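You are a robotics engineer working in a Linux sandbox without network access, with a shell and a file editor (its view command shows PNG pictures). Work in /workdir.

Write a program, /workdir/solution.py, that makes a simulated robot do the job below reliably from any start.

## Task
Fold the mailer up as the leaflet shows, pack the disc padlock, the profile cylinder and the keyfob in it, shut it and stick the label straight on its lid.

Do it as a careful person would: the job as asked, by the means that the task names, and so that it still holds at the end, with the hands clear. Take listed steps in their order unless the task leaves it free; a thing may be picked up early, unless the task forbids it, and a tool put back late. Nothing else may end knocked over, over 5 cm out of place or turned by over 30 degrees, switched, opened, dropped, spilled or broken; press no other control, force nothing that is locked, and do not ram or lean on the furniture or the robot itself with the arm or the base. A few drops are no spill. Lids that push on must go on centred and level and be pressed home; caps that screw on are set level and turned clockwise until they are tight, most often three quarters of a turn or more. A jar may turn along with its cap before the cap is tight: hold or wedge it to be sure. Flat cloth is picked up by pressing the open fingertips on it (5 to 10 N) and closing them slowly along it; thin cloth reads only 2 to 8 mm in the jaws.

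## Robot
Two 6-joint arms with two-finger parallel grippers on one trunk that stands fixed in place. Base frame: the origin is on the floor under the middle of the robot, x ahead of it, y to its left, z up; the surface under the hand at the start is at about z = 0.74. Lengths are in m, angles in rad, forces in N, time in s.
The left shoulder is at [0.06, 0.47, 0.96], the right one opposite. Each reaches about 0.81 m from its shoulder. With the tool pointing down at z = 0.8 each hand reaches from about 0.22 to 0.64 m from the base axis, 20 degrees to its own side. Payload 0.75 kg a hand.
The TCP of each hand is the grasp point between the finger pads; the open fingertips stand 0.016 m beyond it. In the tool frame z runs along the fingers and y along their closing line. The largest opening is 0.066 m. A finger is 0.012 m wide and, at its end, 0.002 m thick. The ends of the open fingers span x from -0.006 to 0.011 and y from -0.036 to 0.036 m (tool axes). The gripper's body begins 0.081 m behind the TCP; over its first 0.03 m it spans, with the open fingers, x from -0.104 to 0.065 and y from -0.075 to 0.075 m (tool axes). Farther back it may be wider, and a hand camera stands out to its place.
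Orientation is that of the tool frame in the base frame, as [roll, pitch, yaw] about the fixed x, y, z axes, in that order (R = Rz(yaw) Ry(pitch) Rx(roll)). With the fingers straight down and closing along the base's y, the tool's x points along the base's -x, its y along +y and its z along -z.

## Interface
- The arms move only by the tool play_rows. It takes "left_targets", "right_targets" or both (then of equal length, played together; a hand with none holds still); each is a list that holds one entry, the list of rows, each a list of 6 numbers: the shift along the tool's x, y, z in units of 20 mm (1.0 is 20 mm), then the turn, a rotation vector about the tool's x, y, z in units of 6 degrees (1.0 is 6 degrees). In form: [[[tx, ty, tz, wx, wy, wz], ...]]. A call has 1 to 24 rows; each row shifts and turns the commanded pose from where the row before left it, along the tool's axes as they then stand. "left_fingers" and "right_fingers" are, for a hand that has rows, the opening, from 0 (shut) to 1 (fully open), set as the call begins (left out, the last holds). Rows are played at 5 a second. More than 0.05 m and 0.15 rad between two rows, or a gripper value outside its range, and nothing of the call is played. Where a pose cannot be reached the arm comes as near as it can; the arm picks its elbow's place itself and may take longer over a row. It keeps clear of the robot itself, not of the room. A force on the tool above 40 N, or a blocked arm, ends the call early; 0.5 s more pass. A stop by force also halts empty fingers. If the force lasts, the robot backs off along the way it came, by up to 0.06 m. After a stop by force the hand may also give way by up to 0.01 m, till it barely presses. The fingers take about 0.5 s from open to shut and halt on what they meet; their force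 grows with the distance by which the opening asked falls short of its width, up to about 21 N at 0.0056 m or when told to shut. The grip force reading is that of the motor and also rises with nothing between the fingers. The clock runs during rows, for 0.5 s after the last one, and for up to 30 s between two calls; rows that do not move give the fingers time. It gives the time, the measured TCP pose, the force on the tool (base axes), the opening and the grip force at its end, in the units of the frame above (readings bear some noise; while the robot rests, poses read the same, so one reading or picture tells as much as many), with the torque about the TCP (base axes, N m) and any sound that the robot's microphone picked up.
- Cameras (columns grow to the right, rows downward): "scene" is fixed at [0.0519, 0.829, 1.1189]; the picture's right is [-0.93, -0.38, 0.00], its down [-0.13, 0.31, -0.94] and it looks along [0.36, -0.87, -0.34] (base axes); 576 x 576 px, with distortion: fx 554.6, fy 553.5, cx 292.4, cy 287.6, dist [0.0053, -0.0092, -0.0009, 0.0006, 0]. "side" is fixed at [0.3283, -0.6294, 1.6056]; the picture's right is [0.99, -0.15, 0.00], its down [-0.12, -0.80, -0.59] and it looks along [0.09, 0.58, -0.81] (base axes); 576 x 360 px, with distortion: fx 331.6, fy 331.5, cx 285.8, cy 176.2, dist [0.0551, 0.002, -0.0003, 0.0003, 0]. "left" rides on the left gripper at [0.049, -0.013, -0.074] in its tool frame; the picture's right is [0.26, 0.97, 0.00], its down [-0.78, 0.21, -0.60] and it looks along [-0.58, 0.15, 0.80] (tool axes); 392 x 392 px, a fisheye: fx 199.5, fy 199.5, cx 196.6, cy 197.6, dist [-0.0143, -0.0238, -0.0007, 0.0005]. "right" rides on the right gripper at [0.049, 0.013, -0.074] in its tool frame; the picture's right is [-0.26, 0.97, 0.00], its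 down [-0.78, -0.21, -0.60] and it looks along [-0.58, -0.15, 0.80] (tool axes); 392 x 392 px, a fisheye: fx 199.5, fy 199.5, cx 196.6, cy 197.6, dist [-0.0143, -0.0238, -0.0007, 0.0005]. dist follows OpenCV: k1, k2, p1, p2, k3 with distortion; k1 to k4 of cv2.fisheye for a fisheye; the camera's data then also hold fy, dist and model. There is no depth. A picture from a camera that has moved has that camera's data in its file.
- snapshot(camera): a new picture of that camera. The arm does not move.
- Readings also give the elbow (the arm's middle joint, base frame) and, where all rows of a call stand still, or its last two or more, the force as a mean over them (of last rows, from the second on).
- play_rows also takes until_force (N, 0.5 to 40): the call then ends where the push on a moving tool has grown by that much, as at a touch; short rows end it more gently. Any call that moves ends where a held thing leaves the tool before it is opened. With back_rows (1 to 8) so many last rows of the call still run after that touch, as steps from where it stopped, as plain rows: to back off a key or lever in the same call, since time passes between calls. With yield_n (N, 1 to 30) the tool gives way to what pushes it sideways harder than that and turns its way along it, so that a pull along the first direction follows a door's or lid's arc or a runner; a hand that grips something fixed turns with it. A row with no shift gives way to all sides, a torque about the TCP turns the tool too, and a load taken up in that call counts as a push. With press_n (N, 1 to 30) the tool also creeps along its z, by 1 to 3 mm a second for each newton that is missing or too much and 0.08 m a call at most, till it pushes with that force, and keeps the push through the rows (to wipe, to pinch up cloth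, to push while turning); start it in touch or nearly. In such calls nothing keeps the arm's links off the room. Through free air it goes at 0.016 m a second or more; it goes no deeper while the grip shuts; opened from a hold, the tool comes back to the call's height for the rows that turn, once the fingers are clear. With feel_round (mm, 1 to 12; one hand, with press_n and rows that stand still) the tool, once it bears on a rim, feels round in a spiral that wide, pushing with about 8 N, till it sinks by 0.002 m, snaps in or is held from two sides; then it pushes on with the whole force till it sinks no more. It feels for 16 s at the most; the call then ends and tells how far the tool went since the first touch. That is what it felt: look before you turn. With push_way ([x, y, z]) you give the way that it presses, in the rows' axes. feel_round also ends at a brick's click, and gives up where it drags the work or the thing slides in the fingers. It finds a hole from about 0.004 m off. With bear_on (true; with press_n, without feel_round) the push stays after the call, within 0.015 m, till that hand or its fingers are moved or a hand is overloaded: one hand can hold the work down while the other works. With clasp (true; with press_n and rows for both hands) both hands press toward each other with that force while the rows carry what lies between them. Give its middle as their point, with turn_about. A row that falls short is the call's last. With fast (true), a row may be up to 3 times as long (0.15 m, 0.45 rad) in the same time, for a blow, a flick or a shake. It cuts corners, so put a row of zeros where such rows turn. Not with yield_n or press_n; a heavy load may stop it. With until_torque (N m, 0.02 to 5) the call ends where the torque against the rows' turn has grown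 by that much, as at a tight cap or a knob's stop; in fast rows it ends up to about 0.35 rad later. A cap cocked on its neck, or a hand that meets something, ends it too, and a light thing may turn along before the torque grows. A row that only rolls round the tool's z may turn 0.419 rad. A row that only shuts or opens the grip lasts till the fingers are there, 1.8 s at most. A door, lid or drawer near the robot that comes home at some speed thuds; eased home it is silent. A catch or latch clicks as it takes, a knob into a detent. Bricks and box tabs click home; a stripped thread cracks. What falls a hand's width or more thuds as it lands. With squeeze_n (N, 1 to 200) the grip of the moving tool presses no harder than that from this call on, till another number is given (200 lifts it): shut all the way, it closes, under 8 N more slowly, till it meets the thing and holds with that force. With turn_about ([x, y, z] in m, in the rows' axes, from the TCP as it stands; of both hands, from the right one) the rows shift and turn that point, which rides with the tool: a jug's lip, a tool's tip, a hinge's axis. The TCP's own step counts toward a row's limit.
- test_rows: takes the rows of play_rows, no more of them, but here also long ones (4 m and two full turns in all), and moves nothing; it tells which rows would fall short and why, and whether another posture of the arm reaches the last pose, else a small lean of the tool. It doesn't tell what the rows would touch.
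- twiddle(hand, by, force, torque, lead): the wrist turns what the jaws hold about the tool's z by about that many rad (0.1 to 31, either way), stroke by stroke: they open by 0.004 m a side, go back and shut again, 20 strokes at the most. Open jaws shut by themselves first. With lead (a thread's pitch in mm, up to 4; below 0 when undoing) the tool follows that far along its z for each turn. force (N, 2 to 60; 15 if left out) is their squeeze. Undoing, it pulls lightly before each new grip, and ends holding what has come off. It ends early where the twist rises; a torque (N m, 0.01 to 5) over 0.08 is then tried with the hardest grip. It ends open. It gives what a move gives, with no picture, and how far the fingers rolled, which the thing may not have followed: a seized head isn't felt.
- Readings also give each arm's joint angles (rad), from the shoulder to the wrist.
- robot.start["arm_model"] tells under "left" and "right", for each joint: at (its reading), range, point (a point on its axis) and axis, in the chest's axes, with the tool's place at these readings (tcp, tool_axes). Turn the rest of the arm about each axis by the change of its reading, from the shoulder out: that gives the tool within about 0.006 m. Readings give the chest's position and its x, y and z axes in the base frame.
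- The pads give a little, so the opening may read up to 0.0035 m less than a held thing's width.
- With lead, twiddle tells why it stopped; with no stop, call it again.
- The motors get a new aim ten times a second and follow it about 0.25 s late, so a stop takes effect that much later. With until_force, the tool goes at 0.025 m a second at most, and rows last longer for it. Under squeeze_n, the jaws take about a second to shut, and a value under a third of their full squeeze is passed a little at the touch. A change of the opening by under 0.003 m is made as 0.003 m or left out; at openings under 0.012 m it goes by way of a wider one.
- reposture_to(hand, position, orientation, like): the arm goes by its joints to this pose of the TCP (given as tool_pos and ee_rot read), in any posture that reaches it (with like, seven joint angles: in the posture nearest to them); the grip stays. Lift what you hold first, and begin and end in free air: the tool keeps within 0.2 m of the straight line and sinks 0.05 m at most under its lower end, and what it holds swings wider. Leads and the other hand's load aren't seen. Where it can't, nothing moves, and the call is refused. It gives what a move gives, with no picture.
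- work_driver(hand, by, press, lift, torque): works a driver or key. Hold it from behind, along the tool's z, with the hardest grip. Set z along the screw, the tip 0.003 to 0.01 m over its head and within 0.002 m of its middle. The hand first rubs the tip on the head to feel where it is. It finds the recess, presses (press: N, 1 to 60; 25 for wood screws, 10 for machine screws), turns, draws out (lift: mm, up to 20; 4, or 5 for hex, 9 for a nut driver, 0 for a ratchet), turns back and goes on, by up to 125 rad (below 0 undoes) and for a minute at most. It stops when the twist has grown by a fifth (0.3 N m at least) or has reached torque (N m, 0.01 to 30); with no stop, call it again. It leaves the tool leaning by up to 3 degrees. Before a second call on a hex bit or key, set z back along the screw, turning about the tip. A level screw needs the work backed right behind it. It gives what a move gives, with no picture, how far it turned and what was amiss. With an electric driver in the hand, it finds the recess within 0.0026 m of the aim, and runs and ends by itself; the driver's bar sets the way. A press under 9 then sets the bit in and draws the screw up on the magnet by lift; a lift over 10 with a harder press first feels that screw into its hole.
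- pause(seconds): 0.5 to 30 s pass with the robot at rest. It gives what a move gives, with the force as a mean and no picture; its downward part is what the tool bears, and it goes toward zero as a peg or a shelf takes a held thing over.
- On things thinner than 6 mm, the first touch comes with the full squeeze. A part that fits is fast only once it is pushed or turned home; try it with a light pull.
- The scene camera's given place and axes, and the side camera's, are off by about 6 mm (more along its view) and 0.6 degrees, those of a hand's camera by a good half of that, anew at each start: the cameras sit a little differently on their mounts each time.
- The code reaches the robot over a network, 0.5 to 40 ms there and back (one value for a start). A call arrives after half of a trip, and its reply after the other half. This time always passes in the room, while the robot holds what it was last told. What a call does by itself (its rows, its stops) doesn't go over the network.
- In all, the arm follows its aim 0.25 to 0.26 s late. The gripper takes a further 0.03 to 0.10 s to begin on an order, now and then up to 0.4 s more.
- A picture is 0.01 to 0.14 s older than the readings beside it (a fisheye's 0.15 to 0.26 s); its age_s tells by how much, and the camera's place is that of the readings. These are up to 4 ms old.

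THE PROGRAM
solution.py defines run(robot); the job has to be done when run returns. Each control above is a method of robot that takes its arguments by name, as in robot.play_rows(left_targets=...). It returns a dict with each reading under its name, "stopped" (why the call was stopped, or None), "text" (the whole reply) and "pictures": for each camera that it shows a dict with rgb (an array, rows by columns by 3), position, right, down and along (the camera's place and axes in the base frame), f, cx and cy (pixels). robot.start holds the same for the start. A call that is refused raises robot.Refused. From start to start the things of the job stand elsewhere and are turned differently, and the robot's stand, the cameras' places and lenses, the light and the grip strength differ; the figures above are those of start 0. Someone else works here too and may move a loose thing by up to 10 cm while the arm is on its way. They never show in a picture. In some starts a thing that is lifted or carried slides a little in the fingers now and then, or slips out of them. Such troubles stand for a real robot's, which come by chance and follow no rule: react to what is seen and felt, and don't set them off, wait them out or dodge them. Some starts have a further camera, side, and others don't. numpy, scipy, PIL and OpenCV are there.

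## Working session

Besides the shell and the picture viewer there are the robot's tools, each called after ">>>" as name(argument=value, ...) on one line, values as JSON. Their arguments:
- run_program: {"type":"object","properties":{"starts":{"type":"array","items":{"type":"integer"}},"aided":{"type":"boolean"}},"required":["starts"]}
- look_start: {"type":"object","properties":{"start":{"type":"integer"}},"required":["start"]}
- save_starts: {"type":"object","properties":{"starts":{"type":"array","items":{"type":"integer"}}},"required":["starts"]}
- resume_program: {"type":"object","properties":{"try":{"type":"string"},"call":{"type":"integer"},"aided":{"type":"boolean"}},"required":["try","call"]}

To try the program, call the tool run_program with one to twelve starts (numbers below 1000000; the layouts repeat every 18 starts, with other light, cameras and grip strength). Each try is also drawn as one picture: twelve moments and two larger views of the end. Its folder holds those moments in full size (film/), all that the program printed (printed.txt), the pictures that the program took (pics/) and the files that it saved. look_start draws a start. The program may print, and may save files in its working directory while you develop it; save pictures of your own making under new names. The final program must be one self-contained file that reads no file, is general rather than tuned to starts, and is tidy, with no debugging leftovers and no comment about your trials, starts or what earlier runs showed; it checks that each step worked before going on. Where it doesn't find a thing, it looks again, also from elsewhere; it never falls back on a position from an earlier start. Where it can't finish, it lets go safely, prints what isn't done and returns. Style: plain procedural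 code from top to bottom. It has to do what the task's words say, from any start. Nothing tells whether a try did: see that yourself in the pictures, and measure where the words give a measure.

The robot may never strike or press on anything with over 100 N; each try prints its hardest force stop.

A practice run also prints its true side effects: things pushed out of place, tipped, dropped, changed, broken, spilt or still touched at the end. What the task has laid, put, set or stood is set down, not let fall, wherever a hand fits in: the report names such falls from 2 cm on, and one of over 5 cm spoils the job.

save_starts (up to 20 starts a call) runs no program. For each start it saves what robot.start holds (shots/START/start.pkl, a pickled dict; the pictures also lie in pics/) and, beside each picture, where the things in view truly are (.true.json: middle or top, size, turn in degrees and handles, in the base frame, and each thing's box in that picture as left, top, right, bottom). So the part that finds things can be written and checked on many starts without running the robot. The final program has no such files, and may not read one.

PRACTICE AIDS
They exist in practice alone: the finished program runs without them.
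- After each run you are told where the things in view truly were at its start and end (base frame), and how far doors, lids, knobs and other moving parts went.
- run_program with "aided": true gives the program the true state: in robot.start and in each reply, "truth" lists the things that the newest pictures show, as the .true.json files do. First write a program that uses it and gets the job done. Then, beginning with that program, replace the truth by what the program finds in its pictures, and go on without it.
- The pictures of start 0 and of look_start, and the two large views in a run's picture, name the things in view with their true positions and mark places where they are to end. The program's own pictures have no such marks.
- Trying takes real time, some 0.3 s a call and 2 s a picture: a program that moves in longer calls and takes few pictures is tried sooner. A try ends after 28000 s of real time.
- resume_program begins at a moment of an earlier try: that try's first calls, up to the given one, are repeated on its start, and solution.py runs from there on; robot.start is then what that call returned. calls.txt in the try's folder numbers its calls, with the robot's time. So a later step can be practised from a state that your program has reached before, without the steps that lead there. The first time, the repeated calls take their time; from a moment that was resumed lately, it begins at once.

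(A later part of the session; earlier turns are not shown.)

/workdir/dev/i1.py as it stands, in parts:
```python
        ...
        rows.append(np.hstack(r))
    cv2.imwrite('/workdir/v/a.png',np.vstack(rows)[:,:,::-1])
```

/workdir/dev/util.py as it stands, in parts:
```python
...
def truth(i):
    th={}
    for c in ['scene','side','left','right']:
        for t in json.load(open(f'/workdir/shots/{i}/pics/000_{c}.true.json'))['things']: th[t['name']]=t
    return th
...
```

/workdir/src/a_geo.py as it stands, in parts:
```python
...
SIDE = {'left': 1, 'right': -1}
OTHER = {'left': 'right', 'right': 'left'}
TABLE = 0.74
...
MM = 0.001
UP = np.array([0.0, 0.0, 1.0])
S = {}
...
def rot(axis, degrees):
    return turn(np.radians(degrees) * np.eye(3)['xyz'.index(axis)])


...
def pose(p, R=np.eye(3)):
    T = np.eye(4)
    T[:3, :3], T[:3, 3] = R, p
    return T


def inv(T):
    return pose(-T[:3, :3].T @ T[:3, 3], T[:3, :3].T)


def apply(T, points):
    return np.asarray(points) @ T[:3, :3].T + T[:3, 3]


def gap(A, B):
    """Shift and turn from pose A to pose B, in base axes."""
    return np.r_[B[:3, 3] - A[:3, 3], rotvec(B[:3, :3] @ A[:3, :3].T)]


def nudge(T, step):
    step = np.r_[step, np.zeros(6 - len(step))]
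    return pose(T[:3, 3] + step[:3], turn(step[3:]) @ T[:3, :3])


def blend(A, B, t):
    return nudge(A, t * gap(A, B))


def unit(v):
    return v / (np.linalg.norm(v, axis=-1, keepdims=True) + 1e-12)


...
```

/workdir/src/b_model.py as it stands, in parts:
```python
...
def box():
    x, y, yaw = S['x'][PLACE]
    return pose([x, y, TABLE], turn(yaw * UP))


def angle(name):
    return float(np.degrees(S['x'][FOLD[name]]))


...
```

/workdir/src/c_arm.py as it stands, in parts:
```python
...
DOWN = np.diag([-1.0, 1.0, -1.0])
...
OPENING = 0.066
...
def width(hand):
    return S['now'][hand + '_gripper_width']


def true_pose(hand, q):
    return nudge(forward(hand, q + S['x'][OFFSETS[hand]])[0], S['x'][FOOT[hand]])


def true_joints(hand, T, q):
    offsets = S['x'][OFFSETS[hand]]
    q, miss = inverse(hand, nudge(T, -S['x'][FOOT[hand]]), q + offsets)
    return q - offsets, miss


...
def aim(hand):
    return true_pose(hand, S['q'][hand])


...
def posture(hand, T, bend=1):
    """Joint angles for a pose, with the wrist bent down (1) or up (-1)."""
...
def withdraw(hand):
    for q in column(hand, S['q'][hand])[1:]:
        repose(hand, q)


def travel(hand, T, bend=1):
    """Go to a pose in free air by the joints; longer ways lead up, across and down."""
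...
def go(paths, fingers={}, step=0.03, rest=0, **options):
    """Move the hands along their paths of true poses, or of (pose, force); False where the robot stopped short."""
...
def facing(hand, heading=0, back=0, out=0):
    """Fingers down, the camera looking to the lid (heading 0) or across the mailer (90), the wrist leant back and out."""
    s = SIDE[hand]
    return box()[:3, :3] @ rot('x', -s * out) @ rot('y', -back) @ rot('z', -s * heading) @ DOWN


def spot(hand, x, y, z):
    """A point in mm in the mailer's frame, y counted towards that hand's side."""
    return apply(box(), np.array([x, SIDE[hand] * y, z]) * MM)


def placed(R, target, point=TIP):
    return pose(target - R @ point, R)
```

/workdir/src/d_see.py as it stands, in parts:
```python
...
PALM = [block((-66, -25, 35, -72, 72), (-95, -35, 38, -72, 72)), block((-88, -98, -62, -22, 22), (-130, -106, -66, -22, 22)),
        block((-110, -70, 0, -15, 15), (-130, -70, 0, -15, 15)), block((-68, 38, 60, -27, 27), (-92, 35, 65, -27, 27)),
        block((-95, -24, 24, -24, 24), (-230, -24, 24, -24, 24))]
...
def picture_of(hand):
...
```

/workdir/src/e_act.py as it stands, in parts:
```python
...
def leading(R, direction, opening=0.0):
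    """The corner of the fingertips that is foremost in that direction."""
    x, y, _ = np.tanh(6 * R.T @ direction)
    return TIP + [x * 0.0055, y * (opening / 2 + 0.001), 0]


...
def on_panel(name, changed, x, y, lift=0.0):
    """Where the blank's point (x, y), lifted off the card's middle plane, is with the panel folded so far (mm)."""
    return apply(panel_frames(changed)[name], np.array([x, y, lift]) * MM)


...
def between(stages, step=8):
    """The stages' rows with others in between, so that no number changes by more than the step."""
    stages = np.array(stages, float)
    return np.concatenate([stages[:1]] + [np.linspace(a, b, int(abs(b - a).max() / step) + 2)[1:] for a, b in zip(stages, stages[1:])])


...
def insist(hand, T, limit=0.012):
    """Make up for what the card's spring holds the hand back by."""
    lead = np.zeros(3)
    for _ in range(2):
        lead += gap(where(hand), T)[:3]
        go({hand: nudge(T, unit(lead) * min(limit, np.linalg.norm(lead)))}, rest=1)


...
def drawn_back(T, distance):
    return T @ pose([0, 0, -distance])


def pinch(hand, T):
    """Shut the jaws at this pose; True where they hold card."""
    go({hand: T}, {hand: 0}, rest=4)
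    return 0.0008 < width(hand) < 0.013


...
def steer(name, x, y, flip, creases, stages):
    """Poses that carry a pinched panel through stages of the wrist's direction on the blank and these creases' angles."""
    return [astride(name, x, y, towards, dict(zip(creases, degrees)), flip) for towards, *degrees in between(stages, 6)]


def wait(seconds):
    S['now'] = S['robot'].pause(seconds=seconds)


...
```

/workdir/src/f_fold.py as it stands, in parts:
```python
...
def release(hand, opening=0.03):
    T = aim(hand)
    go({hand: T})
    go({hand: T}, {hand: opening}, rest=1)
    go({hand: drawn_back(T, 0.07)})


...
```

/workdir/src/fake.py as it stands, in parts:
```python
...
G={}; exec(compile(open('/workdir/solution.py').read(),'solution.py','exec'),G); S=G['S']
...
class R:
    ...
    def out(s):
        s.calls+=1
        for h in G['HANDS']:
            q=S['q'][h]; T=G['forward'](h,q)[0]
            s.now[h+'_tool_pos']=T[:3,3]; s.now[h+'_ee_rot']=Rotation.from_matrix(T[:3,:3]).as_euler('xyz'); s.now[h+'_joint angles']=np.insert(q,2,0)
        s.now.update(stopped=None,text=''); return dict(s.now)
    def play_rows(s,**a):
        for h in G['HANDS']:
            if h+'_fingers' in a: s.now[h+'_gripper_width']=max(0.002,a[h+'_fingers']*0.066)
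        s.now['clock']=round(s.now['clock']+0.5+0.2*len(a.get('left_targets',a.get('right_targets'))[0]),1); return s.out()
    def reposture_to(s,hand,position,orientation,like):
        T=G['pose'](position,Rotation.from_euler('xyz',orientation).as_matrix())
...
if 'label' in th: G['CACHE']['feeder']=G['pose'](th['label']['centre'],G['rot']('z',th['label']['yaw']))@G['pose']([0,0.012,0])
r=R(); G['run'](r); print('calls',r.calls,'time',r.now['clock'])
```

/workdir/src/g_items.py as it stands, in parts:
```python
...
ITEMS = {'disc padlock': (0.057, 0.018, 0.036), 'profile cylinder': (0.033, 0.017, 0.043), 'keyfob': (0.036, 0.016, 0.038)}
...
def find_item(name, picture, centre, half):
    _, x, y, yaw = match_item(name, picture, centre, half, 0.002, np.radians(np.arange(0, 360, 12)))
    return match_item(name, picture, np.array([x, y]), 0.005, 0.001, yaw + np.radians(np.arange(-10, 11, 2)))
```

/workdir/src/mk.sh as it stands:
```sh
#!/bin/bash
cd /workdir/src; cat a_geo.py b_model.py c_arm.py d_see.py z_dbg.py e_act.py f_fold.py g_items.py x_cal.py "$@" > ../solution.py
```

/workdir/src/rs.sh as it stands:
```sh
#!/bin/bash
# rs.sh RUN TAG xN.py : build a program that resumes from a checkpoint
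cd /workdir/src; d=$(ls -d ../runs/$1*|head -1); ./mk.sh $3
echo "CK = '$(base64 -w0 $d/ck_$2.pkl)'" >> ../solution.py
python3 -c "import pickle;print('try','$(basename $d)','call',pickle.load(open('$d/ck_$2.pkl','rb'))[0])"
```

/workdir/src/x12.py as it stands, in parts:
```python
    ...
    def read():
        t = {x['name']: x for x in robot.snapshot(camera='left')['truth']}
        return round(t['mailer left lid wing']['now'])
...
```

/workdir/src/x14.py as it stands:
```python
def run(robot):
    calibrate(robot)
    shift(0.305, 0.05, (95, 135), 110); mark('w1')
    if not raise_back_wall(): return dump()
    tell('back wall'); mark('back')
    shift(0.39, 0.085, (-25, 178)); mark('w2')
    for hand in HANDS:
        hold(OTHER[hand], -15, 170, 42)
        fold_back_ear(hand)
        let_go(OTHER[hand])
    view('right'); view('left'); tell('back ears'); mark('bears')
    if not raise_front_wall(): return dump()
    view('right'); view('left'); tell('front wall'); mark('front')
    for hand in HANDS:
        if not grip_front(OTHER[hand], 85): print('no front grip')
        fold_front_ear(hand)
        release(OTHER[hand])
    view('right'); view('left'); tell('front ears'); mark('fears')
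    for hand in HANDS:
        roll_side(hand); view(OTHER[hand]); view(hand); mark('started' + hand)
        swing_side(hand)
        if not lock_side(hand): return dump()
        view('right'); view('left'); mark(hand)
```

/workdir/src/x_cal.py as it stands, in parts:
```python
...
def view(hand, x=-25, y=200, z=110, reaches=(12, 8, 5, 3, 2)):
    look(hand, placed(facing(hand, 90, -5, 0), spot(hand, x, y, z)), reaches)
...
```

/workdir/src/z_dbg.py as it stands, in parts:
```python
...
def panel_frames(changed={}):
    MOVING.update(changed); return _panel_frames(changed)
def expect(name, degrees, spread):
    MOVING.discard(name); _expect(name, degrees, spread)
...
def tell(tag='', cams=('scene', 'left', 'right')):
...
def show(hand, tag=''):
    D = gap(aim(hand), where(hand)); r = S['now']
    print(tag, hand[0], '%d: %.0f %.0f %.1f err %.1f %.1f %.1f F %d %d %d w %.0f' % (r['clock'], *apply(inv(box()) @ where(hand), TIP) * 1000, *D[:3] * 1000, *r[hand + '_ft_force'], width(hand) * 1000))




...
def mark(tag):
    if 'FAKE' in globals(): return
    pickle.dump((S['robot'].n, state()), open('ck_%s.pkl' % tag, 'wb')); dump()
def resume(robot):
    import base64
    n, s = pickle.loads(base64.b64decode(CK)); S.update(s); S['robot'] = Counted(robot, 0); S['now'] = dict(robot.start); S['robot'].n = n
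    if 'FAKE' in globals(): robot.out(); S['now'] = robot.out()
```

```bash
cd /workdir/src; cat >> g_items.py <<'EOF'


def still_picture(hand, T):
    go({hand: T}, {hand: OPENING}, rest=2)
    return picture_of(hand)


def survey(names, heading=0):
    """Look over the left of the table for these things, and note those that are seen."""
    best = dict.fromkeys(names, (0.6,))
    for x, y in ((0.34, 0.34), (0.53, 0.24), (0.53, 0.46)):
        T = pose([x, y, 1.02], rot('y', -10 * (x > 0.5)) @ rot('z', heading) @ DOWN)
        travel('left', T)
        picture = still_picture('left', T)
        for name in names:
            best[name] = max(best[name], find_item(name, picture, np.array([0.48, 0.3]), 0.34))
    for name in names:
        S['items'][name] = best[name][1:]


def grasp_for(name):
    """The most upright grip across the thing that the left arm reaches, leant away from the fisheye and clear of the leaflet."""
    (x, y, yaw), choices = S['items'][name], []
    for heading in (0, 180) + (-35, 35, 145, 215) * (name == 'disc padlock'):
        for lean, tilt in ((8, 0), (16, 0), (8, 7), (8, -7), (16, 7), (16, -7), (8, 14), (8, -14), (16, 14), (16, -14), (24, 0)):
            R = rot('z', np.degrees(yaw) + heading) @ rot('x', tilt) @ rot('y', lean) @ DOWN
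            T = placed(R, np.array([x, y, TABLE + 0.004 + ITEMS[name][0] / 2 * np.sin(np.radians(abs(tilt)))]))
            palm = apply(T, np.concatenate(PALM[:4]))
            cost = lean + 2 * abs(tilt) + 0.1 * (heading % 180 > 0) + 400 * max(0, palm[:, 0].max() - 0.66) * (y < 0.3)
            choices.append((cost + 1000 * (palm[:, 0].min() < 0.19 and palm[:, 2].min() < 0.845), len(choices), T, lean))
    for _, _, T, lean in sorted(choices):
        q = posture('left', T)
        reached = [true_joints('left', P, q) for P in (T, drawn_back(T, 0.08))]
        if all(miss < 0.001 and q[2] > 0.45 and abs(q[4]) > 0.25 and abs(q[5]) < 2.9 for q, miss in reached):
            break
    return T, lean


def holds(name):
    return abs(width('left') - ITEMS[name][0]) < 0.008


def pick(name):
    """Look at the thing from close by, follow it if it has been moved, and lift it; gives the hand's lean, or None."""
    for _ in range(3):
        T, lean = grasp_for(name)
        travel('left', drawn_back(T, 0.08))
        picture, noted = still_picture('left', drawn_back(T, 0.065)), S['items'][name]
        score, *S['items'][name] = find_item(name, picture, np.array(noted[:2]), 0.12)
        print(name, round(float(score), 2), np.round(noted, 3), np.round(S['items'][name], 3), lean)
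        if score < 0.58:
            return None
        seen, new_lean = grasp_for(name)
        if np.linalg.norm(gap(T, seen)[:3]) < 0.02 and np.linalg.norm(gap(T, seen)[3:]) < 0.5:
            break
    else:
        return None
    go({'left': [drawn_back(seen, 0.05), drawn_back(seen, 0.025)]}, {'left': ITEMS[name][0] + 0.018})
    if go({'left': seen}, step=0.008):
        go({'left': seen}, {'left': 0}, rest=4); show('left')
    if holds(name) and go({'left': drawn_back(seen, 0.035)}, step=0.015) and holds(name):
        return new_lean
    go({'left': aim('left')}, {'left': OPENING}, rest=2)
    go({'left': drawn_back(seen, 0.08)})


def carry(name, stops):
    """Take the thing along straight lines, the hand turning as its joints allow; False where it has slipped out."""
    start, q, path = aim('left'), S['q']['left'], []
    for T in stops:
        end = posture('left', T)
        for t in np.linspace(0, 1, int(abs(end - q).max() / 0.3) + 2)[1:]:
            path.append(pose(blend(start, T, t)[:3, 3], true_pose('left', q + t * (end - q))[:3, :3]))
        start, q = T, end
    return go({'left': path}) and holds(name)


def set_down(name, T):
    """Lower the thing till it bears, open a little and draw back; False where it was lost before."""
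    go({'left': [drawn_back(T, 0.012)]}, step=0.015)
    go({'left': (T, -UP * 4)}, step=0.004, rest=1); show('left')
    held = holds(name)
    go({'left': aim('left')}, {'left': ITEMS[name][0] + 0.005}, rest=2)
    go({'left': [T, drawn_back(T, 0.025)]}, step=0.008)
    return held


def pack(name, y, tilt):
    """Set the thing into the mailer; beside a wall the hand tilts inward, so that its fingers keep off the wall's top."""
    lean = pick(name)
    if lean is None:
        return False
    R = box()[:3, :3] @ rot('x', tilt) @ rot('y', -lean) @ rot('z', 180) @ DOWN
    T = placed(R, spot('left', 4, y, 7 + ITEMS[name][0] / MM / 2 * np.sin(np.radians(abs(tilt)))))
    x, y, _ = apply(inv(box()), aim('left')[:3, 3]) / MM
    stops = [pose(spot('left', min(x, 180), 275, 50), aim('left')[:3, :3])] * bool(x > 0 and y < 275)
    stops += [placed(R, spot('left', -10, 260, 40)), placed(R, spot('left', -10, 190, 95)), placed(R, spot('left', -10, 100, 95))]
    done = carry(name, stops + [drawn_back(T, 0.088)]) and set_down(name, T)
    go({'left': drawn_back(T, 0.1)})
    return done
EOF
cat > x15.py <<'EOF'
def run(robot):
    resume(robot); S['items'] = {}
    withdraw('right'); survey(list(ITEMS)); print(S['items'])
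    for name, y, tilt in (('profile cylinder', -57, -14), ('keyfob', 56, 14), ('disc padlock', 0, 0)):
        print(pack(name, y, tilt))
    view('left'); view('right'); tell(); mark('packed')
EOF
python3 - <<'EOF'
s=open('fake.py').read()
s=s.replace("r=R(); G","""G['find_item']=lambda n,*a:(1,*th[n]['centre'][:2],np.radians(th[n]['yaw']+90*(n[0]=='d')))
r=R(); G""")
s=s.replace("s.now[h+'_gripper_width']=max(0.002,a[h+'_fingers']*0.066)","s.now[h+'_gripper_width']=max(0.002,a[h+'_fingers']*0.066)\n            for n,(w,_,_) in G['ITEMS'].items():\n                if h=='left' and a.get('left_fingers')==0 and n in S.get('items',{}) and S['items'][n] and np.linalg.norm(G['apply'](G['aim'](h),G['TIP'])-[*S['items'][n][:2],0.745])<0.01: s.now['left_gripper_width']=w")
open('fake.py','w').write(s)
EOF
./rs.sh 050_start5 right x15.py; for k in 5 12 13 1; do python3 fake.py $k | grep -v '^--' | cut -c1-150; done
```

```text
try 050_start5 call 515
{'disc padlock': (0.541, 0.305, np.float64(2.059488517353309)), 'profile cylinder': (0.515, 0.435, np.float64(-2.949606435870417)), 'keyfob': (0.647, 
profile cylinder 1.0 [ 0.515  0.435 -2.95 ] [ 0.515  0.435 -2.95 ] 8
   9.2 NEAR LIMIT/JUMP left [-10. 260.  40.] [0.25 0.24 2.33 0.49 0.42 3.05] [ 0.01 -0.    0.01  0.01 -0.01  0.1 ]
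True
keyfob 1.0 [0.647 0.292 1.606] [0.647 0.292 1.606] 16
   46.4 NEAR LIMIT/JUMP left [258. 200.  28.] [0.19 1.17 0.56 0.27 1.36 1.78] [ 0.01  0.04 -0.01  0.   -0.04  0.  ]
   56.5 CLOSE left wing left -1 [ 50. 270.  38.]
   68.3 CLOSE front left 7 [ 4. 56. 11.]
   68.3 CLOSE left wall top left 7 [ 4. 56. 11.]
   68.3 CLOSE left inner wall left 7 [ 4. 56. 11.]
True
disc padlock 1.0 [0.541 0.305 2.059] [0.541 0.305 2.059] 8
True
calls 85 time 100.1
{'disc padlock': (0.687, 0.405, np.float64(1.4660765716752369)), 'profile cylinder': (0.541, 0.304, np.float64(2.548180707911721)), 'keyfob': (0.681, 
profile cylinder 1.0 [0.541 0.304 2.548] [0.541 0.304 2.548] 8
   9.2 NEAR LIMIT/JUMP left [  8. 261.  39.] [0.23 0.28 2.26 0.44 0.46 3.  ] [ 0.01 -0.04  0.07  0.04 -0.04  0.05]
True
keyfob 1.0 [0.681 0.216 0.227] [0.681 0.216 0.227] 16
   36.5 NEAR LIMIT/JUMP left [287. 117.  14.] [ 0.39  1.16  0.65  0.03  0.97 -2.47] [ 0.    0.03 -0.03 -0.    0.01  0.  ]
   48.5 CLOSE front left 7 [ 4. 56. 11.]
   48.5 CLOSE left wall top left 7 [ 4. 56. 11.]
   48.5 CLOSE left inner wall left 7 [ 4. 56. 11.]
True
disc padlock 1.0 [0.687 0.405 1.466] [0.687 0.405 1.466] 16
   53.5 NEAR LIMIT/JUMP left [299. 310.  28.] [0.01 1.16 0.59 0.25 1.27 2.07] [ 0.01  0.06 -0.04  0.   -0.02  0.  ]
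True
calls 82 time 81.9
{'disc padlock': (0.247, 0.347, np.float64(3.368485456349056)), 'profile cylinder': (0.487, 0.277, np.float64(1.3962634015954636)), 'keyfob': (0.614, 
   3.3 REPOSE left wing left 12 [100. 194.  83.]
   4.4 CLOSE left wing left 3 [ 99. 192.  68.]
profile cylinder 1.0 [0.487 0.277 1.396] [0.487 0.277 1.396] 8
   9.2 NEAR LIMIT/JUMP left [-10. 260.  40.] [0.25 0.24 2.33 0.49 0.42 3.05] [ 0.01 -0.02  0.03  0.01 -0.02  0.1 ]
True
keyfob 1.0 [0.614 0.178 1.553] [0.614 0.178 1.553] 8
   38.5 NEAR LIMIT/JUMP left [221.  80.   6.] [0.46 1.15 0.65 0.08 1.17 2.02] [ 0.    0.02 -0.01 -0.   -0.    0.  ]
   47.7 CLOSE left wing left -1 [ 56. 269.  38.]
   63.7 CLOSE left wall top left 8 [ 4. 56. 11.]
   63.7 CLOSE left inner wall left 8 [ 4. 56. 11.]
True
disc padlock 1.0 [0.247 0.347 3.368] [0.247 0.347 3.368] 8
True
calls 81 time 88.8
{'disc padlock': (0.646, 0.17, np.float64(2.5132741228718345)), 'profile cylinder': (0.367, 0.352, np.float64(2.321287905152458)), 'keyfob': (0.605, 0
profile cylinder 1.0 [0.367 0.352 2.321] [0.367 0.352 2.321] 8
   9.2 NEAR LIMIT/JUMP left [-11. 260.  40.] [0.25 0.24 2.32 0.45 0.43 3.  ] [-0.01  0.    0.    0.04 -0.01  0.05]
True
keyfob 1.0 [ 0.605  0.354 -1.518] [ 0.605  0.354 -1.518] 8
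   45.5 CLOSE left wing left 0 [109. 275.  37.]
   52.4 CLOSE left wall top left 8 [ 4. 56. 11.]
   52.4 CLOSE left inner wall left 8 [ 4. 56. 11.]
True
   53.5 REPOSE tuck left 13 [219.  74. 188.]
   53.5 REPOSE lid left 12 [223.  72. 120.]
   53.5 REPOSE left wing left 13 [223.  72. 114.]
   54.6 CLOSE lid left 4 [227.  72.  63.]
disc padlock 1.0 [0.646 0.17  2.513] [0.646 0.17  2.513] 24
   64.7 CLOSE left wing left -1 [222. 139.  36.]
   67.7 CLOSE front left 2 [-1.  0. 18.]
True
calls 81 time 74.5
```

```bash
cd /workdir/src; ./mk.sh x14.py; cat > /tmp/ko.py <<'EOF'
import sys; sys.argv=['fake.py','12']
src=open('/workdir/src/fake.py').read().replace("r=R(); G['run'](r)","""
LOW=[]; old=G['clearances']
def cl(hand,T,opening=None):
    out=old(hand,T,opening); p=G['apply'](T,np.r_[G['CACHE']['palm'],G['cloud'](G['finger_parts'](G['width'](hand)))]); 
    LOW.append(np.c_[p[p[:,2]<0.775],np.full((p[:,2]<0.775).sum(),hand=='left')])
    if r.now['clock']>48:
      for n,F in G['_panel_frames']().items():
        o=G['PANELS'][n][3]; o=G['apply'](F,np.c_[o,np.zeros(len(o))]); LOW.append(np.c_[o,np.full(len(o),2)][o[:,2]<0.76])
    return out
G['clearances']=cl; G['warn']=lambda *a:None; G['lock_side']=lambda h:True
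r=R(); G['run'](r)""")
exec(src)
import cv2
P=np.concatenate(LOW); im=np.full((700,1100,3),255,np.uint8)
px=lambda x,y:(int((0.65-y)*1000),int((0.8-x)*1000))
for v in np.arange(-0.4,0.8,0.1): cv2.line(im,px(v,-1),px(v,1),(220,)*3); cv2.line(im,px(-1,v),px(1,v),(220,)*3); cv2.putText(im,'%.1f'%v,px(0.11,v),0,0.4,0); cv2.putText(im,'%.1f'%v,px(v,0.65),0,0.4,0)
for x,y,z,k in np.unique(P.round(3),axis=0): cv2.circle(im,px(x,y),2 if k==2 else 1,[(0,0,255),(255,0,0),(0,160,0)][int(k)],-1)
for k in range(18):
    t=util.truth(k)
    for n in G['ITEMS']: cv2.circle(im,px(*t[n]['centre'][:2]),30,(0,0,0))
    c=t['label']['centre']; a=np.radians(t['label']['yaw']); o=np.array([[-.038,-.057],[.038,-.057],[.038,.057],[-.038,.057]])@np.array([[np.cos(a),np.sin(a)],[-np.sin(a),np.cos(a)]])+c[:2]
    cv2.polylines(im,[np.array([px(*p) for p in o])],True,(120,120,120))
cv2.imwrite('/workdir/v/a.png',im)
EOF
python3 /tmp/ko.py | tail -1
```

```text
calls 427 time 353.3
```

View /workdir/v/a.png

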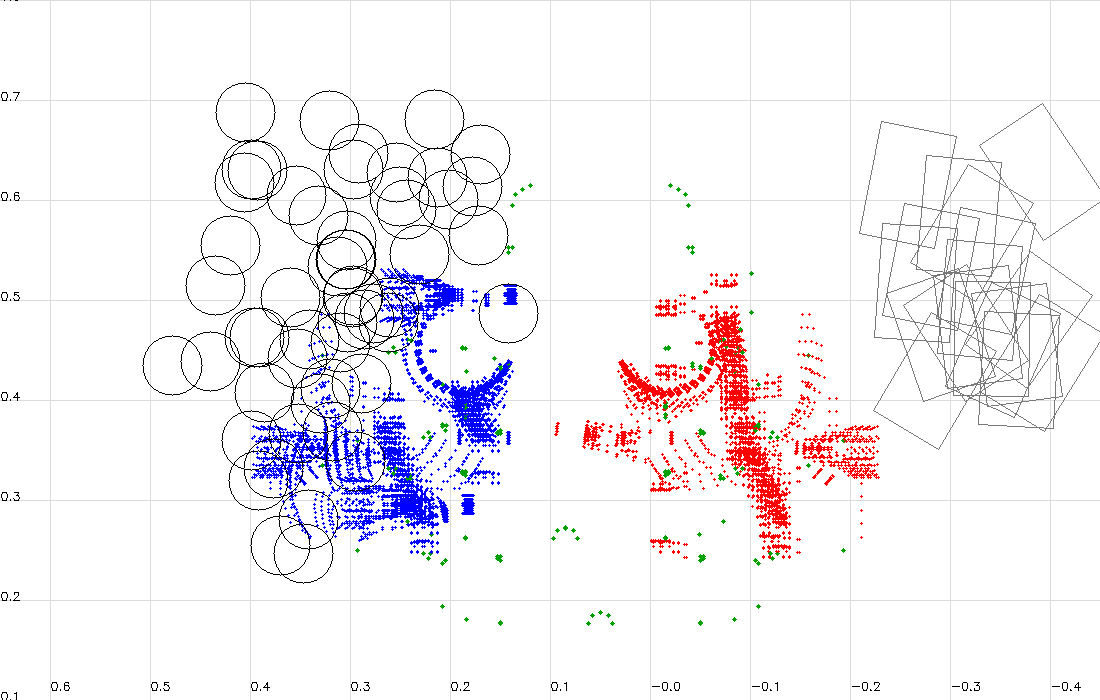

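```bash
cd /workdir/src; python3 - <<'EOF'
s=open('g_items.py').read()
a=s.index("    x, y, _ = apply(inv(box()), aim('left')[:3, 3]) / MM"); b=s.index("    done = carry(")
s=s[:a]+'''    x, y, _ = apply(inv(box()), aim('left')[:3, 3]) / MM
    stops = [pose(spot('left', x, 300, 55), aim('left')[:3, :3])] * bool(x > 0 and y < 300)
    stops += [placed(rot('z', swing) @ R, spot('left', -10, y, z)) for swing, y, z in ((40, 290, 40), (15, 180, 92), (0, 100, 92))]
'''+s[b:]
open('g_items.py','w').write(s)
EOF
./rs.sh 050_start5 right x15.py; for k in 5 ; do python3 fake.py $k | grep -v '^--' | cut -c1-150; done
```

```text
try 050_start5 call 515
{'disc padlock': (0.541, 0.305, np.float64(2.059488517353309)), 'profile cylinder': (0.515, 0.435, np.float64(-2.949606435870417)), 'keyfob': (0.647, 
profile cylinder 1.0 [ 0.515  0.435 -2.95 ] [ 0.515  0.435 -2.95 ] 8
True
keyfob 1.0 [0.647 0.292 1.606] [0.647 0.292 1.606] 16
   21.7 NEAR LIMIT/JUMP left [258. 200.  28.] [0.19 1.17 0.56 0.27 1.36 1.78] [ 0.01  0.04 -0.01  0.   -0.04  0.  ]
   31.8 CLOSE left wing left -1 [ 42. 294.  40.]
   42.4 CLOSE front left 7 [ 4. 56. 11.]
   42.4 CLOSE left wall top left 7 [ 4. 56. 11.]
   42.4 CLOSE left inner wall left 7 [ 4. 56. 11.]
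True
disc padlock 1.0 [0.541 0.305 2.059] [0.541 0.305 2.059] 8
True
calls 80 time 73.4
```

```bash
cd /workdir/src; sed -i "s/spot('left', x, 300, 55), aim('left')\[:3, :3\])\] \* bool(x > 0 and y < 300)/spot('left', x, 330, 55), aim('left')[:3, :3])] * bool(x > 0 and y < 330)/; s/((40, 290, 40), (15, 180, 92)/((50, 330, 40), (30, 240, 40), (15, 170, 92)/" g_items.py; ./rs.sh 050_start5 right x15.py; for k in 5 ; do python3 fake.py $k | grep -v '^--' | cut -c1-150 | grep '^  '; done
```

```text
try 050_start5 call 515
   23.4 NEAR LIMIT/JUMP left [258. 200.  28.] [0.19 1.17 0.56 0.27 1.36 1.78] [ 0.01  0.04 -0.01  0.   -0.04  0.  ]
   44.7 CLOSE front left 7 [ 4. 56. 11.]
   44.7 CLOSE left wall top left 7 [ 4. 56. 11.]
   44.7 CLOSE left inner wall left 7 [ 4. 56. 11.]
```

>>> resume_program(try="050_start5", call=515, aided=true)

```text
start 5: the program ran to its end; ended at 862 s after 90 calls; force stops 0; side effects: none; picture: runs/052_start5/film.png
truly, at the start (base frame, m): mailer middle [0.329, 0.079, 0.741], turned -78.0 degrees; disc padlock middle [0.541, 0.305, 0.749], turned 28.0 degrees; mailer inside top [0.333, 0.08, 0.743], turned -78.0 degrees; profile cylinder middle [0.515, 0.435, 0.748], turned -169.0 degrees; keyfob middle [0.647, 0.292, 0.748], turned 92.0 degrees; label middle [0.461, -0.342, 0.815], turned -91.0 degrees; mailer right front ear middle [0.264, -0.065, 0.741], turned to -0.0 degrees (shut 90.0, open 0.0); mailer right outer wall middle [0.358, -0.055, 0.741], turned to 0.0 degrees (shut 90.0, open 0.0); mailer right wall top middle [0.366, -0.091, 0.741], turned to 0.0 degrees (shut 90.0, open 0.0); mailer front wall middle [0.236, 0.059, 0.741], turned to 0.0 degrees (shut 90.0, open 0.0); mailer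 right inner wall middle [0.373, -0.126, 0.741], turned to 0.0 degrees (shut 90.0, open 0.0); mailer right back ear middle [0.447, -0.026, 0.741], turned to 0.0 degrees (shut 90.0, open 0.0); mailer left back ear middle [0.394, 0.224, 0.741], turned to 0.0 degrees (shut 90.0, open 0.0); mailer left lid wing middle [0.489, 0.233, 0.741], turned to 0.0 degrees (shut 90.0, open 0.0); mailer left wall top middle [0.292, 0.249, 0.741], turned to 0.0 degrees (shut 90.0, open 0.0); mailer left inner wall middle [0.285, 0.285, 0.741], turned to 0.0 degrees (shut 90.0, open 0.0)
truly, at the end (base frame, m): mailer middle [0.395, 0.086, 0.741], turned -88.0 degrees; disc padlock middle [0.397, 0.086, 0.752], turned 92.0 degrees; mailer inside top [0.399, 0.086, 0.743], turned -88.0 degrees; profile cylinder middle [0.4, 0.03, 0.751], turned -179.0 degrees; keyfob middle [0.394, 0.145, 0.751], turned -178.0 degrees; label middle [0.461, -0.342, 0.815], turned -91.0 degrees; mailer right wall top middle [0.399, -0.014, 0.809], turned to 80.7 degrees (shut 90.0, open 0.0); mailer right lid wing middle [0.459, -0.029, 0.869], turned to -0.8 degrees (shut 90.0, open 0.0); mailer left wall top middle [0.392, 0.186, 0.809], turned to 79.7 degrees (shut 90.0, open 0.0); mailer left lid wing middle [0.451, 0.205, 0.869], turned to -1.0 degrees (shut 90.0, open 0.0); mailer right outer wall middle [0.399, -0.017, 0.775], turned to 89.7 degrees (shut 90.0, open 0.0); mailer right front ear middle [0.365, -0.015, 0.774], turned to 89.6 degrees (shut 90.0, open 0.0); mailer left outer wall middle [0.392, 0.19, 0.775], turned to 89.7 degrees (shut 90.0, open 0.0); mailer left front ear middle [0.358, 0.185, 0.774], turned to 89.6 degrees (shut 90.0, open 0.0); mailer right inner wall middle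 [0.399, -0.01, 0.777], turned to 98.6 degrees (shut 90.0, open 0.0); mailer left inner wall middle [0.392, 0.183, 0.777], turned to 99.6 degrees (shut 90.0, open 0.0)
truly, parts that move: mailer right front ear turns from 90 (shut) to 0 (open) degrees: -0 at the start, -19.5 to 172 on the way, 89.6 at the end; mailer right outer wall turns from 90 (shut) to 0 (open) degrees: 0 at the start, -3.6 to 90.4 on the way, 89.7 at the end; mailer right wall top turns from 90 (shut) to 0 (open) degrees: 0 at the start, -0.3 to 99 on the way, 80.7 at the end; mailer front wall turns from 90 (shut) to 0 (open) degrees: 0 at the start, 0 to 91.3 on the way, 90.1 at the end; mailer right inner wall turns from 90 (shut) to 0 (open) degrees: 0 at the start, 0 to 110.7 on the way, 98.6 at the end; mailer right back ear turns from 90 (shut) to 0 (open) degrees: 0 at the start, -16.8 to 161.1 on the way, 89.6 at the end; mailer left back ear turns from 90 (shut) to 0 (open) degrees: 0 at the start, -16.8 to 163 on the way, 89.6 at the end; mailer left lid wing turns from 90 (shut) to 0 (open) degrees: 0 at the start, -26.1 to 50.1 on the way, -1 at the end
{'disc padlock': (np.float64(0.54), np.float64(0.306), np.float64(2.024581932313422)), 'profile cylinder': (np.float64(0.514), np.float64(0.435), np.float64(3.351032163829113)), 'keyfob': (np.float64(0.645), np.float64(0.293), np.float64(1.6057029118347832))}
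profile cylinder 0.73 [0.514 0.435 3.351] [0.515 0.437 3.351] 8
 l 761: 132 343 3.5 err 1.4 0.6 -0.6 F -8 0 2 w 32
 l 772: 3 -55 8.9 err -0.6 1.5 -2.0 F -8 9 7 w 32
True
keyfob 0.88 [0.645 0.293 1.606] [0.647 0.294 1.606] 16
   786.3 NEAR LIMIT/JUMP left [258. 202.  28.] [0.18 1.17 0.57 0.27 1.36 1.78] [ 0.01  0.04 -0.01  0.   -0.04  0.  ]
 l 790: 263 192 10.7 err 4.3 -2.5 6.7 F -3 1 2 w 35
 l 808: 2 56 9.6 err -2.2 -0.1 -1.7 F -4 5 10 w 35
True
disc padlock 0.82 [0.54  0.306 2.025] [0.541 0.306 2.059] 8
 l 826: 154 210 3.5 err 1.5 -0.5 -0.5 F -8 3 2 w 56
 l 845: 3 -1 5.5 err -0.6 -1.0 -1.5 F -2 2 8 w 56
True
 t862 (-2 -1 0 tilt 0) front=90 LOW=90 LWT=80 LIW=100 LFE=90 ROW=90 RWT=81 RIW=99 RFE=90
```

```bash
cd /workdir/src; cat > h_shut.py <<'EOF'


# ---------------------------------------------------------------- shutting

def tuck_grip(hand, *stages):
    s = SIDE[hand]
    return steer('tuck', 291, s * 62, FLIP[hand], ('lid', 'tuck'), [(s * 52, lid, tuck) for lid, tuck in stages])

FLIP = {'left': 1, 'right': -1}
BEND = {'left': 1, 'right': 1}


def hold_tuck(hand):
    """Pinch the corner of the tuck flap and hold the lid upright by it."""
    path = tuck_grip(hand, (angle('lid'), angle('tuck')), (0, 0))
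    travel(hand, drawn_back(path[0], 0.07), BEND[hand])
    go({hand: drawn_back(path[0], 0.04)}, {hand: 0.055})
    go({hand: path[0]})
    if not pinch(hand, path[0]):
        return False
    go({hand: path + [(path[-1], -UP * 5)]})
    expect('lid', 0, 2), expect('tuck', 0, 2)
    return True


def fold_wing(hand):
    name, s, path = hand + ' wing', SIDE[hand], []
    for degrees, back in between([(min(-20, angle(name) - 20), 0), (70, 10), (176, 42)], 12):
        R = facing(hand, 90, back, 62)
        push = panel_frames({name: degrees})[name][:3, 2]
        path.append(placed(R, on_panel(name, {name: degrees}, 196, s * 137, -1.5), leading(R, push)))
    travel(hand, drawn_back(path[0], 0.06), -1)
    go({hand: [drawn_back(path[0], 0.03), path[0]]}, {hand: 0})
    go({hand: path}); insist(hand, path[-1], 0.008); wait(8); tell('top'); show(hand)
    go({hand: path[::-1][:9] + [drawn_back(path[-9], 0.07)]})
    expect(name, 94, 5)


def corner_grip(lid, tuck, opening):
    """The left hand's pose with one fingertip on the lid and one on the tuck flap, their crease between them."""
    frames, R = panel_frames({'lid': lid, 'tuck': tuck}), facing('left', 90, 0, 8)
    back, front = np.tan(np.radians([lid + angle('back') - 90, 270 - lid - tuck - angle('back')]))
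    corner = apply(frames['tuck'], np.array([248.3, 0, 0]) * MM) + unit(-frames['lid'][:3, 2] - frames['tuck'][:3, 2]) * 0.0026
    depth = opening / (back + front)
    return placed(R, corner - UP * depth + box()[:3, 0] * (depth * back - opening / 2))


def shut_lid():
    go({'right': tuck_grip('right', (0, 0), (0, 106))}); tell('rolled')
    start = corner_grip(0, 106, 0.046)
    travel('left', nudge(start, UP * 0.05 + box()[:3, 0] * 0.008))
    go({'left': [nudge(start, UP * 0.02 + box()[:3, 0] * 0.008), nudge(start, box()[:3, 0] * 0.008)]}, {'left': 0.062})
    go({'left': start}, {'left': 0.046}, rest=1)
    release('right', 0.012); tell('corner'); mark('corner')
    lower_lid()


def lower_lid():
    for stages in ([(0, 106), (20, 113)], [(20, 113), (45, 117)], [(45, 117), (58, 117)], [(58, 117), (66, 114), (72, 108)], [(72, 108), (86, 94)]):
        go({'left': [corner_grip(*stage, 0.046) for stage in between(stages, 4)]}); tell(str(stages[-1])); show('left')
    T = aim('left')
    for k in (4, 8):
        go({'left': (nudge(T, -UP * 0.005), -UP * k * 1.5)}, {'left': 0.052}, rest=1); tell('press'); show('left')
    go({'left': nudge(T, UP * 0.05)}); tell('free')
EOF
sed -i 's/g_items.py x_cal.py/g_items.py h_shut.py x_cal.py/' mk.sh
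cat > x15.py <<'EOF'
def run(robot):
    resume(robot)
    view('left', 20, 150, 260)
    for hand in ('right', 'left'):
        print(hold_tuck(OTHER[hand]))
        fold_wing(hand)
        if hand == 'right': release('left', 0.04)
        tell('wing')
    mark('wings')
    shut_lid()
EOF
./rs.sh 052_start5 packed x15.py; python3 fake.py 5 | grep -v '^--' | cut -c1-150
```

```text
try 052_start5 call 605
True
True
   48.8 NEAR LIMIT/JUMP right [ 31. -62. 217.] [ 0.86  0.44  1.71  2.06  0.29 -0.05] [ 0.02 -0.    0.05  0.46 -0.02 -0.53]
   48.8 UNREACHABLE right [ 20. -62. 198.] 0.0089 [ 0.93  0.53  1.88  3.01  0.73 -1.37]
calls 71 time 70.6
```

```bash
cd /workdir/src; cat > /tmp/t1.py <<'EOF'
def run(robot):
    resume(robot)
    for towards in (30, 40, 52, 65, 75):
      for flip in (1, -1):
        for bend in (1, -1):
            path = steer('tuck', 291, -62, flip, ('lid', 'tuck'), [(-towards, 0, 0), (-towards, 0, 106)])
            q = posture('right', path[0], bend); Q = []
            for T in path:
                q, miss = true_joints('right', T, q); Q.append(np.r_[q, miss])
            Q = np.array(Q); print(towards, flip, bend, 'twist', Q[[0, -1], 3].round(2), 'pitch', Q[[0, -1], 4].round(2), abs(Q[:, 4]).min().round(2), 'roll', Q[[0, -1], 5].round(2), 'elbow', Q[:, 2].min().round(2), 'miss', Q[:, 6].max().round(3))
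EOF
cp /tmp/t1.py x17.py; ./rs.sh 052_start5 packed x17.py; python3 fake.py 5 | cut -c1-150
```

```text
try 052_start5 call 605
30 1 1 twist [ 0.34 -2.63] pitch [1.46 1.35] 0.39 roll [-0.85  1.1 ] elbow 0.44 miss 0.0
30 1 -1 twist [-2.8  -2.63] pitch [-1.38  1.35] 0.01 roll [2.29 1.1 ] elbow 0.44 miss 0.351
30 -1 1 twist [ 0.35 -2.65] pitch [1.4  1.36] 0.37 roll [2.26 3.03] elbow 0.56 miss 0.125
30 -1 -1 twist [-2.8 -3.1] pitch [-1.33 -1.07] 0.35 roll [-0.88  0.26] elbow 0.56 miss 0.58
40 1 1 twist [ 0.53 -2.88] pitch [1.18 1.3 ] 0.13 roll [-1.03  1.21] elbow 0.83 miss 0.0
40 1 -1 twist [-2.61 -2.88] pitch [-1.1  1.3] 0.01 roll [2.11 1.21] elbow 0.83 miss 0.133
40 -1 1 twist [ 0.54 -2.9 ] pitch [1.16 1.3 ] 0.11 roll [2.08 3.03] elbow 0.88 miss 0.15
40 -1 -1 twist [-2.6 -3.1] pitch [-1.08 -0.89] 0.04 roll [-1.06  0.36] elbow 0.88 miss 0.571
52 1 1 twist [0.83 3.01] pitch [1.   1.03] 0.27 roll [-1.31 -3.08] elbow 1.07 miss 0.232
52 1 -1 twist [-2.31 -0.07] pitch [-0.92 -1.16] 0.19 roll [ 1.83 -1.81] elbow 1.07 miss 0.0
52 -1 1 twist [0.85 3.01] pitch [0.99 1.24] 0.29 roll [ 1.79 -1.79] elbow 1.11 miss 0.02
52 -1 -1 twist [-2.29 -0.09] pitch [-0.91 -1.16] 0.21 roll [-1.35 -3.08] elbow 1.11 miss 0.186
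65 1 1 twist [1.22 2.7 ] pitch [0.94 1.19] 0.6 roll [-1.68 -3.08] elbow 1.25 miss 0.17
65 1 -1 twist [-1.92 -0.44] pitch [-0.86 -1.11] 0.52 roll [ 1.46 -1.64] elbow 1.25 miss 0.0
65 -1 1 twist [1.24 2.68] pitch [0.93 1.18] 0.61 roll [ 1.43 -1.62] elbow 1.27 miss 0.0
65 -1 -1 twist [-1.9  -0.46] pitch [-0.85 -1.1 ] 0.53 roll [-1.71 -3.08] elbow 1.27 miss 0.169
75 1 1 twist [1.51 2.41] pitch [0.98 1.17] 0.83 roll [-1.95 -3.08] elbow 1.33 miss 0.154
75 1 -1 twist [-1.63 -0.73] pitch [-0.9  -1.09] 0.75 roll [ 1.19 -1.48] elbow 1.33 miss 0.0
75 -1 1 twist [1.53 2.39] pitch [0.98 1.16] 0.84 roll [ 1.16 -1.46] elbow 1.35 miss 0.0
75 -1 -1 twist [-1.61 -0.75] pitch [-0.9  -1.08] 0.76 roll [-1.98 -3.08] elbow 1.35 miss 0.152
calls 2 time 0
```

```bash
cd /workdir/src; python3 - <<'EOF'
s=open('h_shut.py').read()
s=s.replace("steer('tuck', 291, s * 62, FLIP[hand], ('lid', 'tuck'), [(s * 52,","steer('tuck', 295, s * 60, -s, ('lid', 'tuck'), [(s * 60,")
s=s.replace("""
FLIP = {'left': 1, 'right': -1}
BEND = {'left': 1, 'right': 1}
""","\n").replace("BEND[hand]","-1").replace("106","98").replace("release('right', 0.012)","release('right', 0.009)").replace("[(0, 98), (20, 113)]","[(0, 98), (2, 110), (20, 113)]")
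open('h_shut.py','w').write(s)
EOF
./rs.sh 052_start5 packed x15.py; sed -i 's/^def resume(robot):$/def resume(robot):\n    MOVING.clear()/' z_dbg.py; python3 fake.py 5 | grep -v '^--' | cut -c1-150
```

```text
try 052_start5 call 605
True
True
calls 71 time 71.0
```

```bash
cd /workdir/src && wc -l *.py && cat h_shut.py x15.py
```

```text
   74 a_geo.py
   78 b_model.py
  211 c_arm.py
  239 d_see.py
  158 e_act.py
  188 f_fold.py
   39 fake.py
  166 g_items.py
   62 h_shut.py
   20 x10.py
   23 x11.py
   29 x12.py
   33 x13.py
   23 x14.py
   10 x15.py
   14 x16.py
   10 x17.py
   15 x6.py
   19 x7.py
   27 x8.py
   28 x9.py
   30 x_cal.py
  128 z_dbg.py
 1624 total


# ---------------------------------------------------------------- shutting

def tuck_grip(hand, *stages):
    s = SIDE[hand]
    return steer('tuck', 295, s * 60, -s, ('lid', 'tuck'), [(s * 60, lid, tuck) for lid, tuck in stages])



def hold_tuck(hand):
    """Pinch the corner of the tuck flap and hold the lid upright by it."""
    path = tuck_grip(hand, (angle('lid'), angle('tuck')), (0, 0))
    travel(hand, drawn_back(path[0], 0.07), -1)
    go({hand: drawn_back(path[0], 0.04)}, {hand: 0.055})
    go({hand: path[0]})
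    if not pinch(hand, path[0]):
        return False
    go({hand: path + [(path[-1], -UP * 5)]})
    expect('lid', 0, 2), expect('tuck', 0, 2)
    return True


def fold_wing(hand):
    name, s, path = hand + ' wing', SIDE[hand], []
    for degrees, back in between([(min(-20, angle(name) - 20), 0), (70, 10), (176, 42)], 12):
        R = facing(hand, 90, back, 62)
        push = panel_frames({name: degrees})[name][:3, 2]
        path.append(placed(R, on_panel(name, {name: degrees}, 196, s * 137, -1.5), leading(R, push)))
    travel(hand, drawn_back(path[0], 0.06), -1)
    go({hand: [drawn_back(path[0], 0.03), path[0]]}, {hand: 0})
    go({hand: path}); insist(hand, path[-1], 0.008); wait(8); tell('top'); show(hand)
    go({hand: path[::-1][:9] + [drawn_back(path[-9], 0.07)]})
    expect(name, 94, 5)


def corner_grip(lid, tuck, opening):
    """The left hand's pose with one fingertip on the lid and one on the tuck flap, their crease between them."""
    frames, R = panel_frames({'lid': lid, 'tuck': tuck}), facing('left', 90, 0, 8)
    back, front = np.tan(np.radians([lid + angle('back') - 90, 270 - lid - tuck - angle('back')]))
    corner = apply(frames['tuck'], np.array([248.3, 0, 0]) * MM) + unit(-frames['lid'][:3, 2] - frames['tuck'][:3, 2]) * 0.0026
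    depth = opening / (back + front)
    return placed(R, corner - UP * depth + box()[:3, 0] * (depth * back - opening / 2))


def shut_lid():
    go({'right': tuck_grip('right', (0, 0), (0, 98))}); tell('rolled')
    start = corner_grip(0, 98, 0.046)
    travel('left', nudge(start, UP * 0.05 + box()[:3, 0] * 0.008))
    go({'left': [nudge(start, UP * 0.02 + box()[:3, 0] * 0.008), nudge(start, box()[:3, 0] * 0.008)]}, {'left': 0.062})
    go({'left': start}, {'left': 0.046}, rest=1)
    release('right', 0.009); tell('corner'); mark('corner')
    lower_lid()


def lower_lid():
    for stages in ([(0, 98), (2, 110), (20, 113)], [(20, 113), (45, 117)], [(45, 117), (58, 117)], [(58, 117), (66, 114), (72, 108)], [(72, 108), (86, 94)]):
        go({'left': [corner_grip(*stage, 0.046) for stage in between(stages, 4)]}); tell(str(stages[-1])); show('left')
    T = aim('left')
    for k in (4, 8):
        go({'left': (nudge(T, -UP * 0.005), -UP * k * 1.5)}, {'left': 0.052}, rest=1); tell('press'); show('left')
    go({'left': nudge(T, UP * 0.05)}); tell('free')
def run(robot):
    resume(robot)
    view('left', 20, 150, 260)
    for hand in ('right', 'left'):
        print(hold_tuck(OTHER[hand]))
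        fold_wing(hand)
        if hand == 'right': release('left', 0.04)
        tell('wing')
    mark('wings')
    shut_lid()
```

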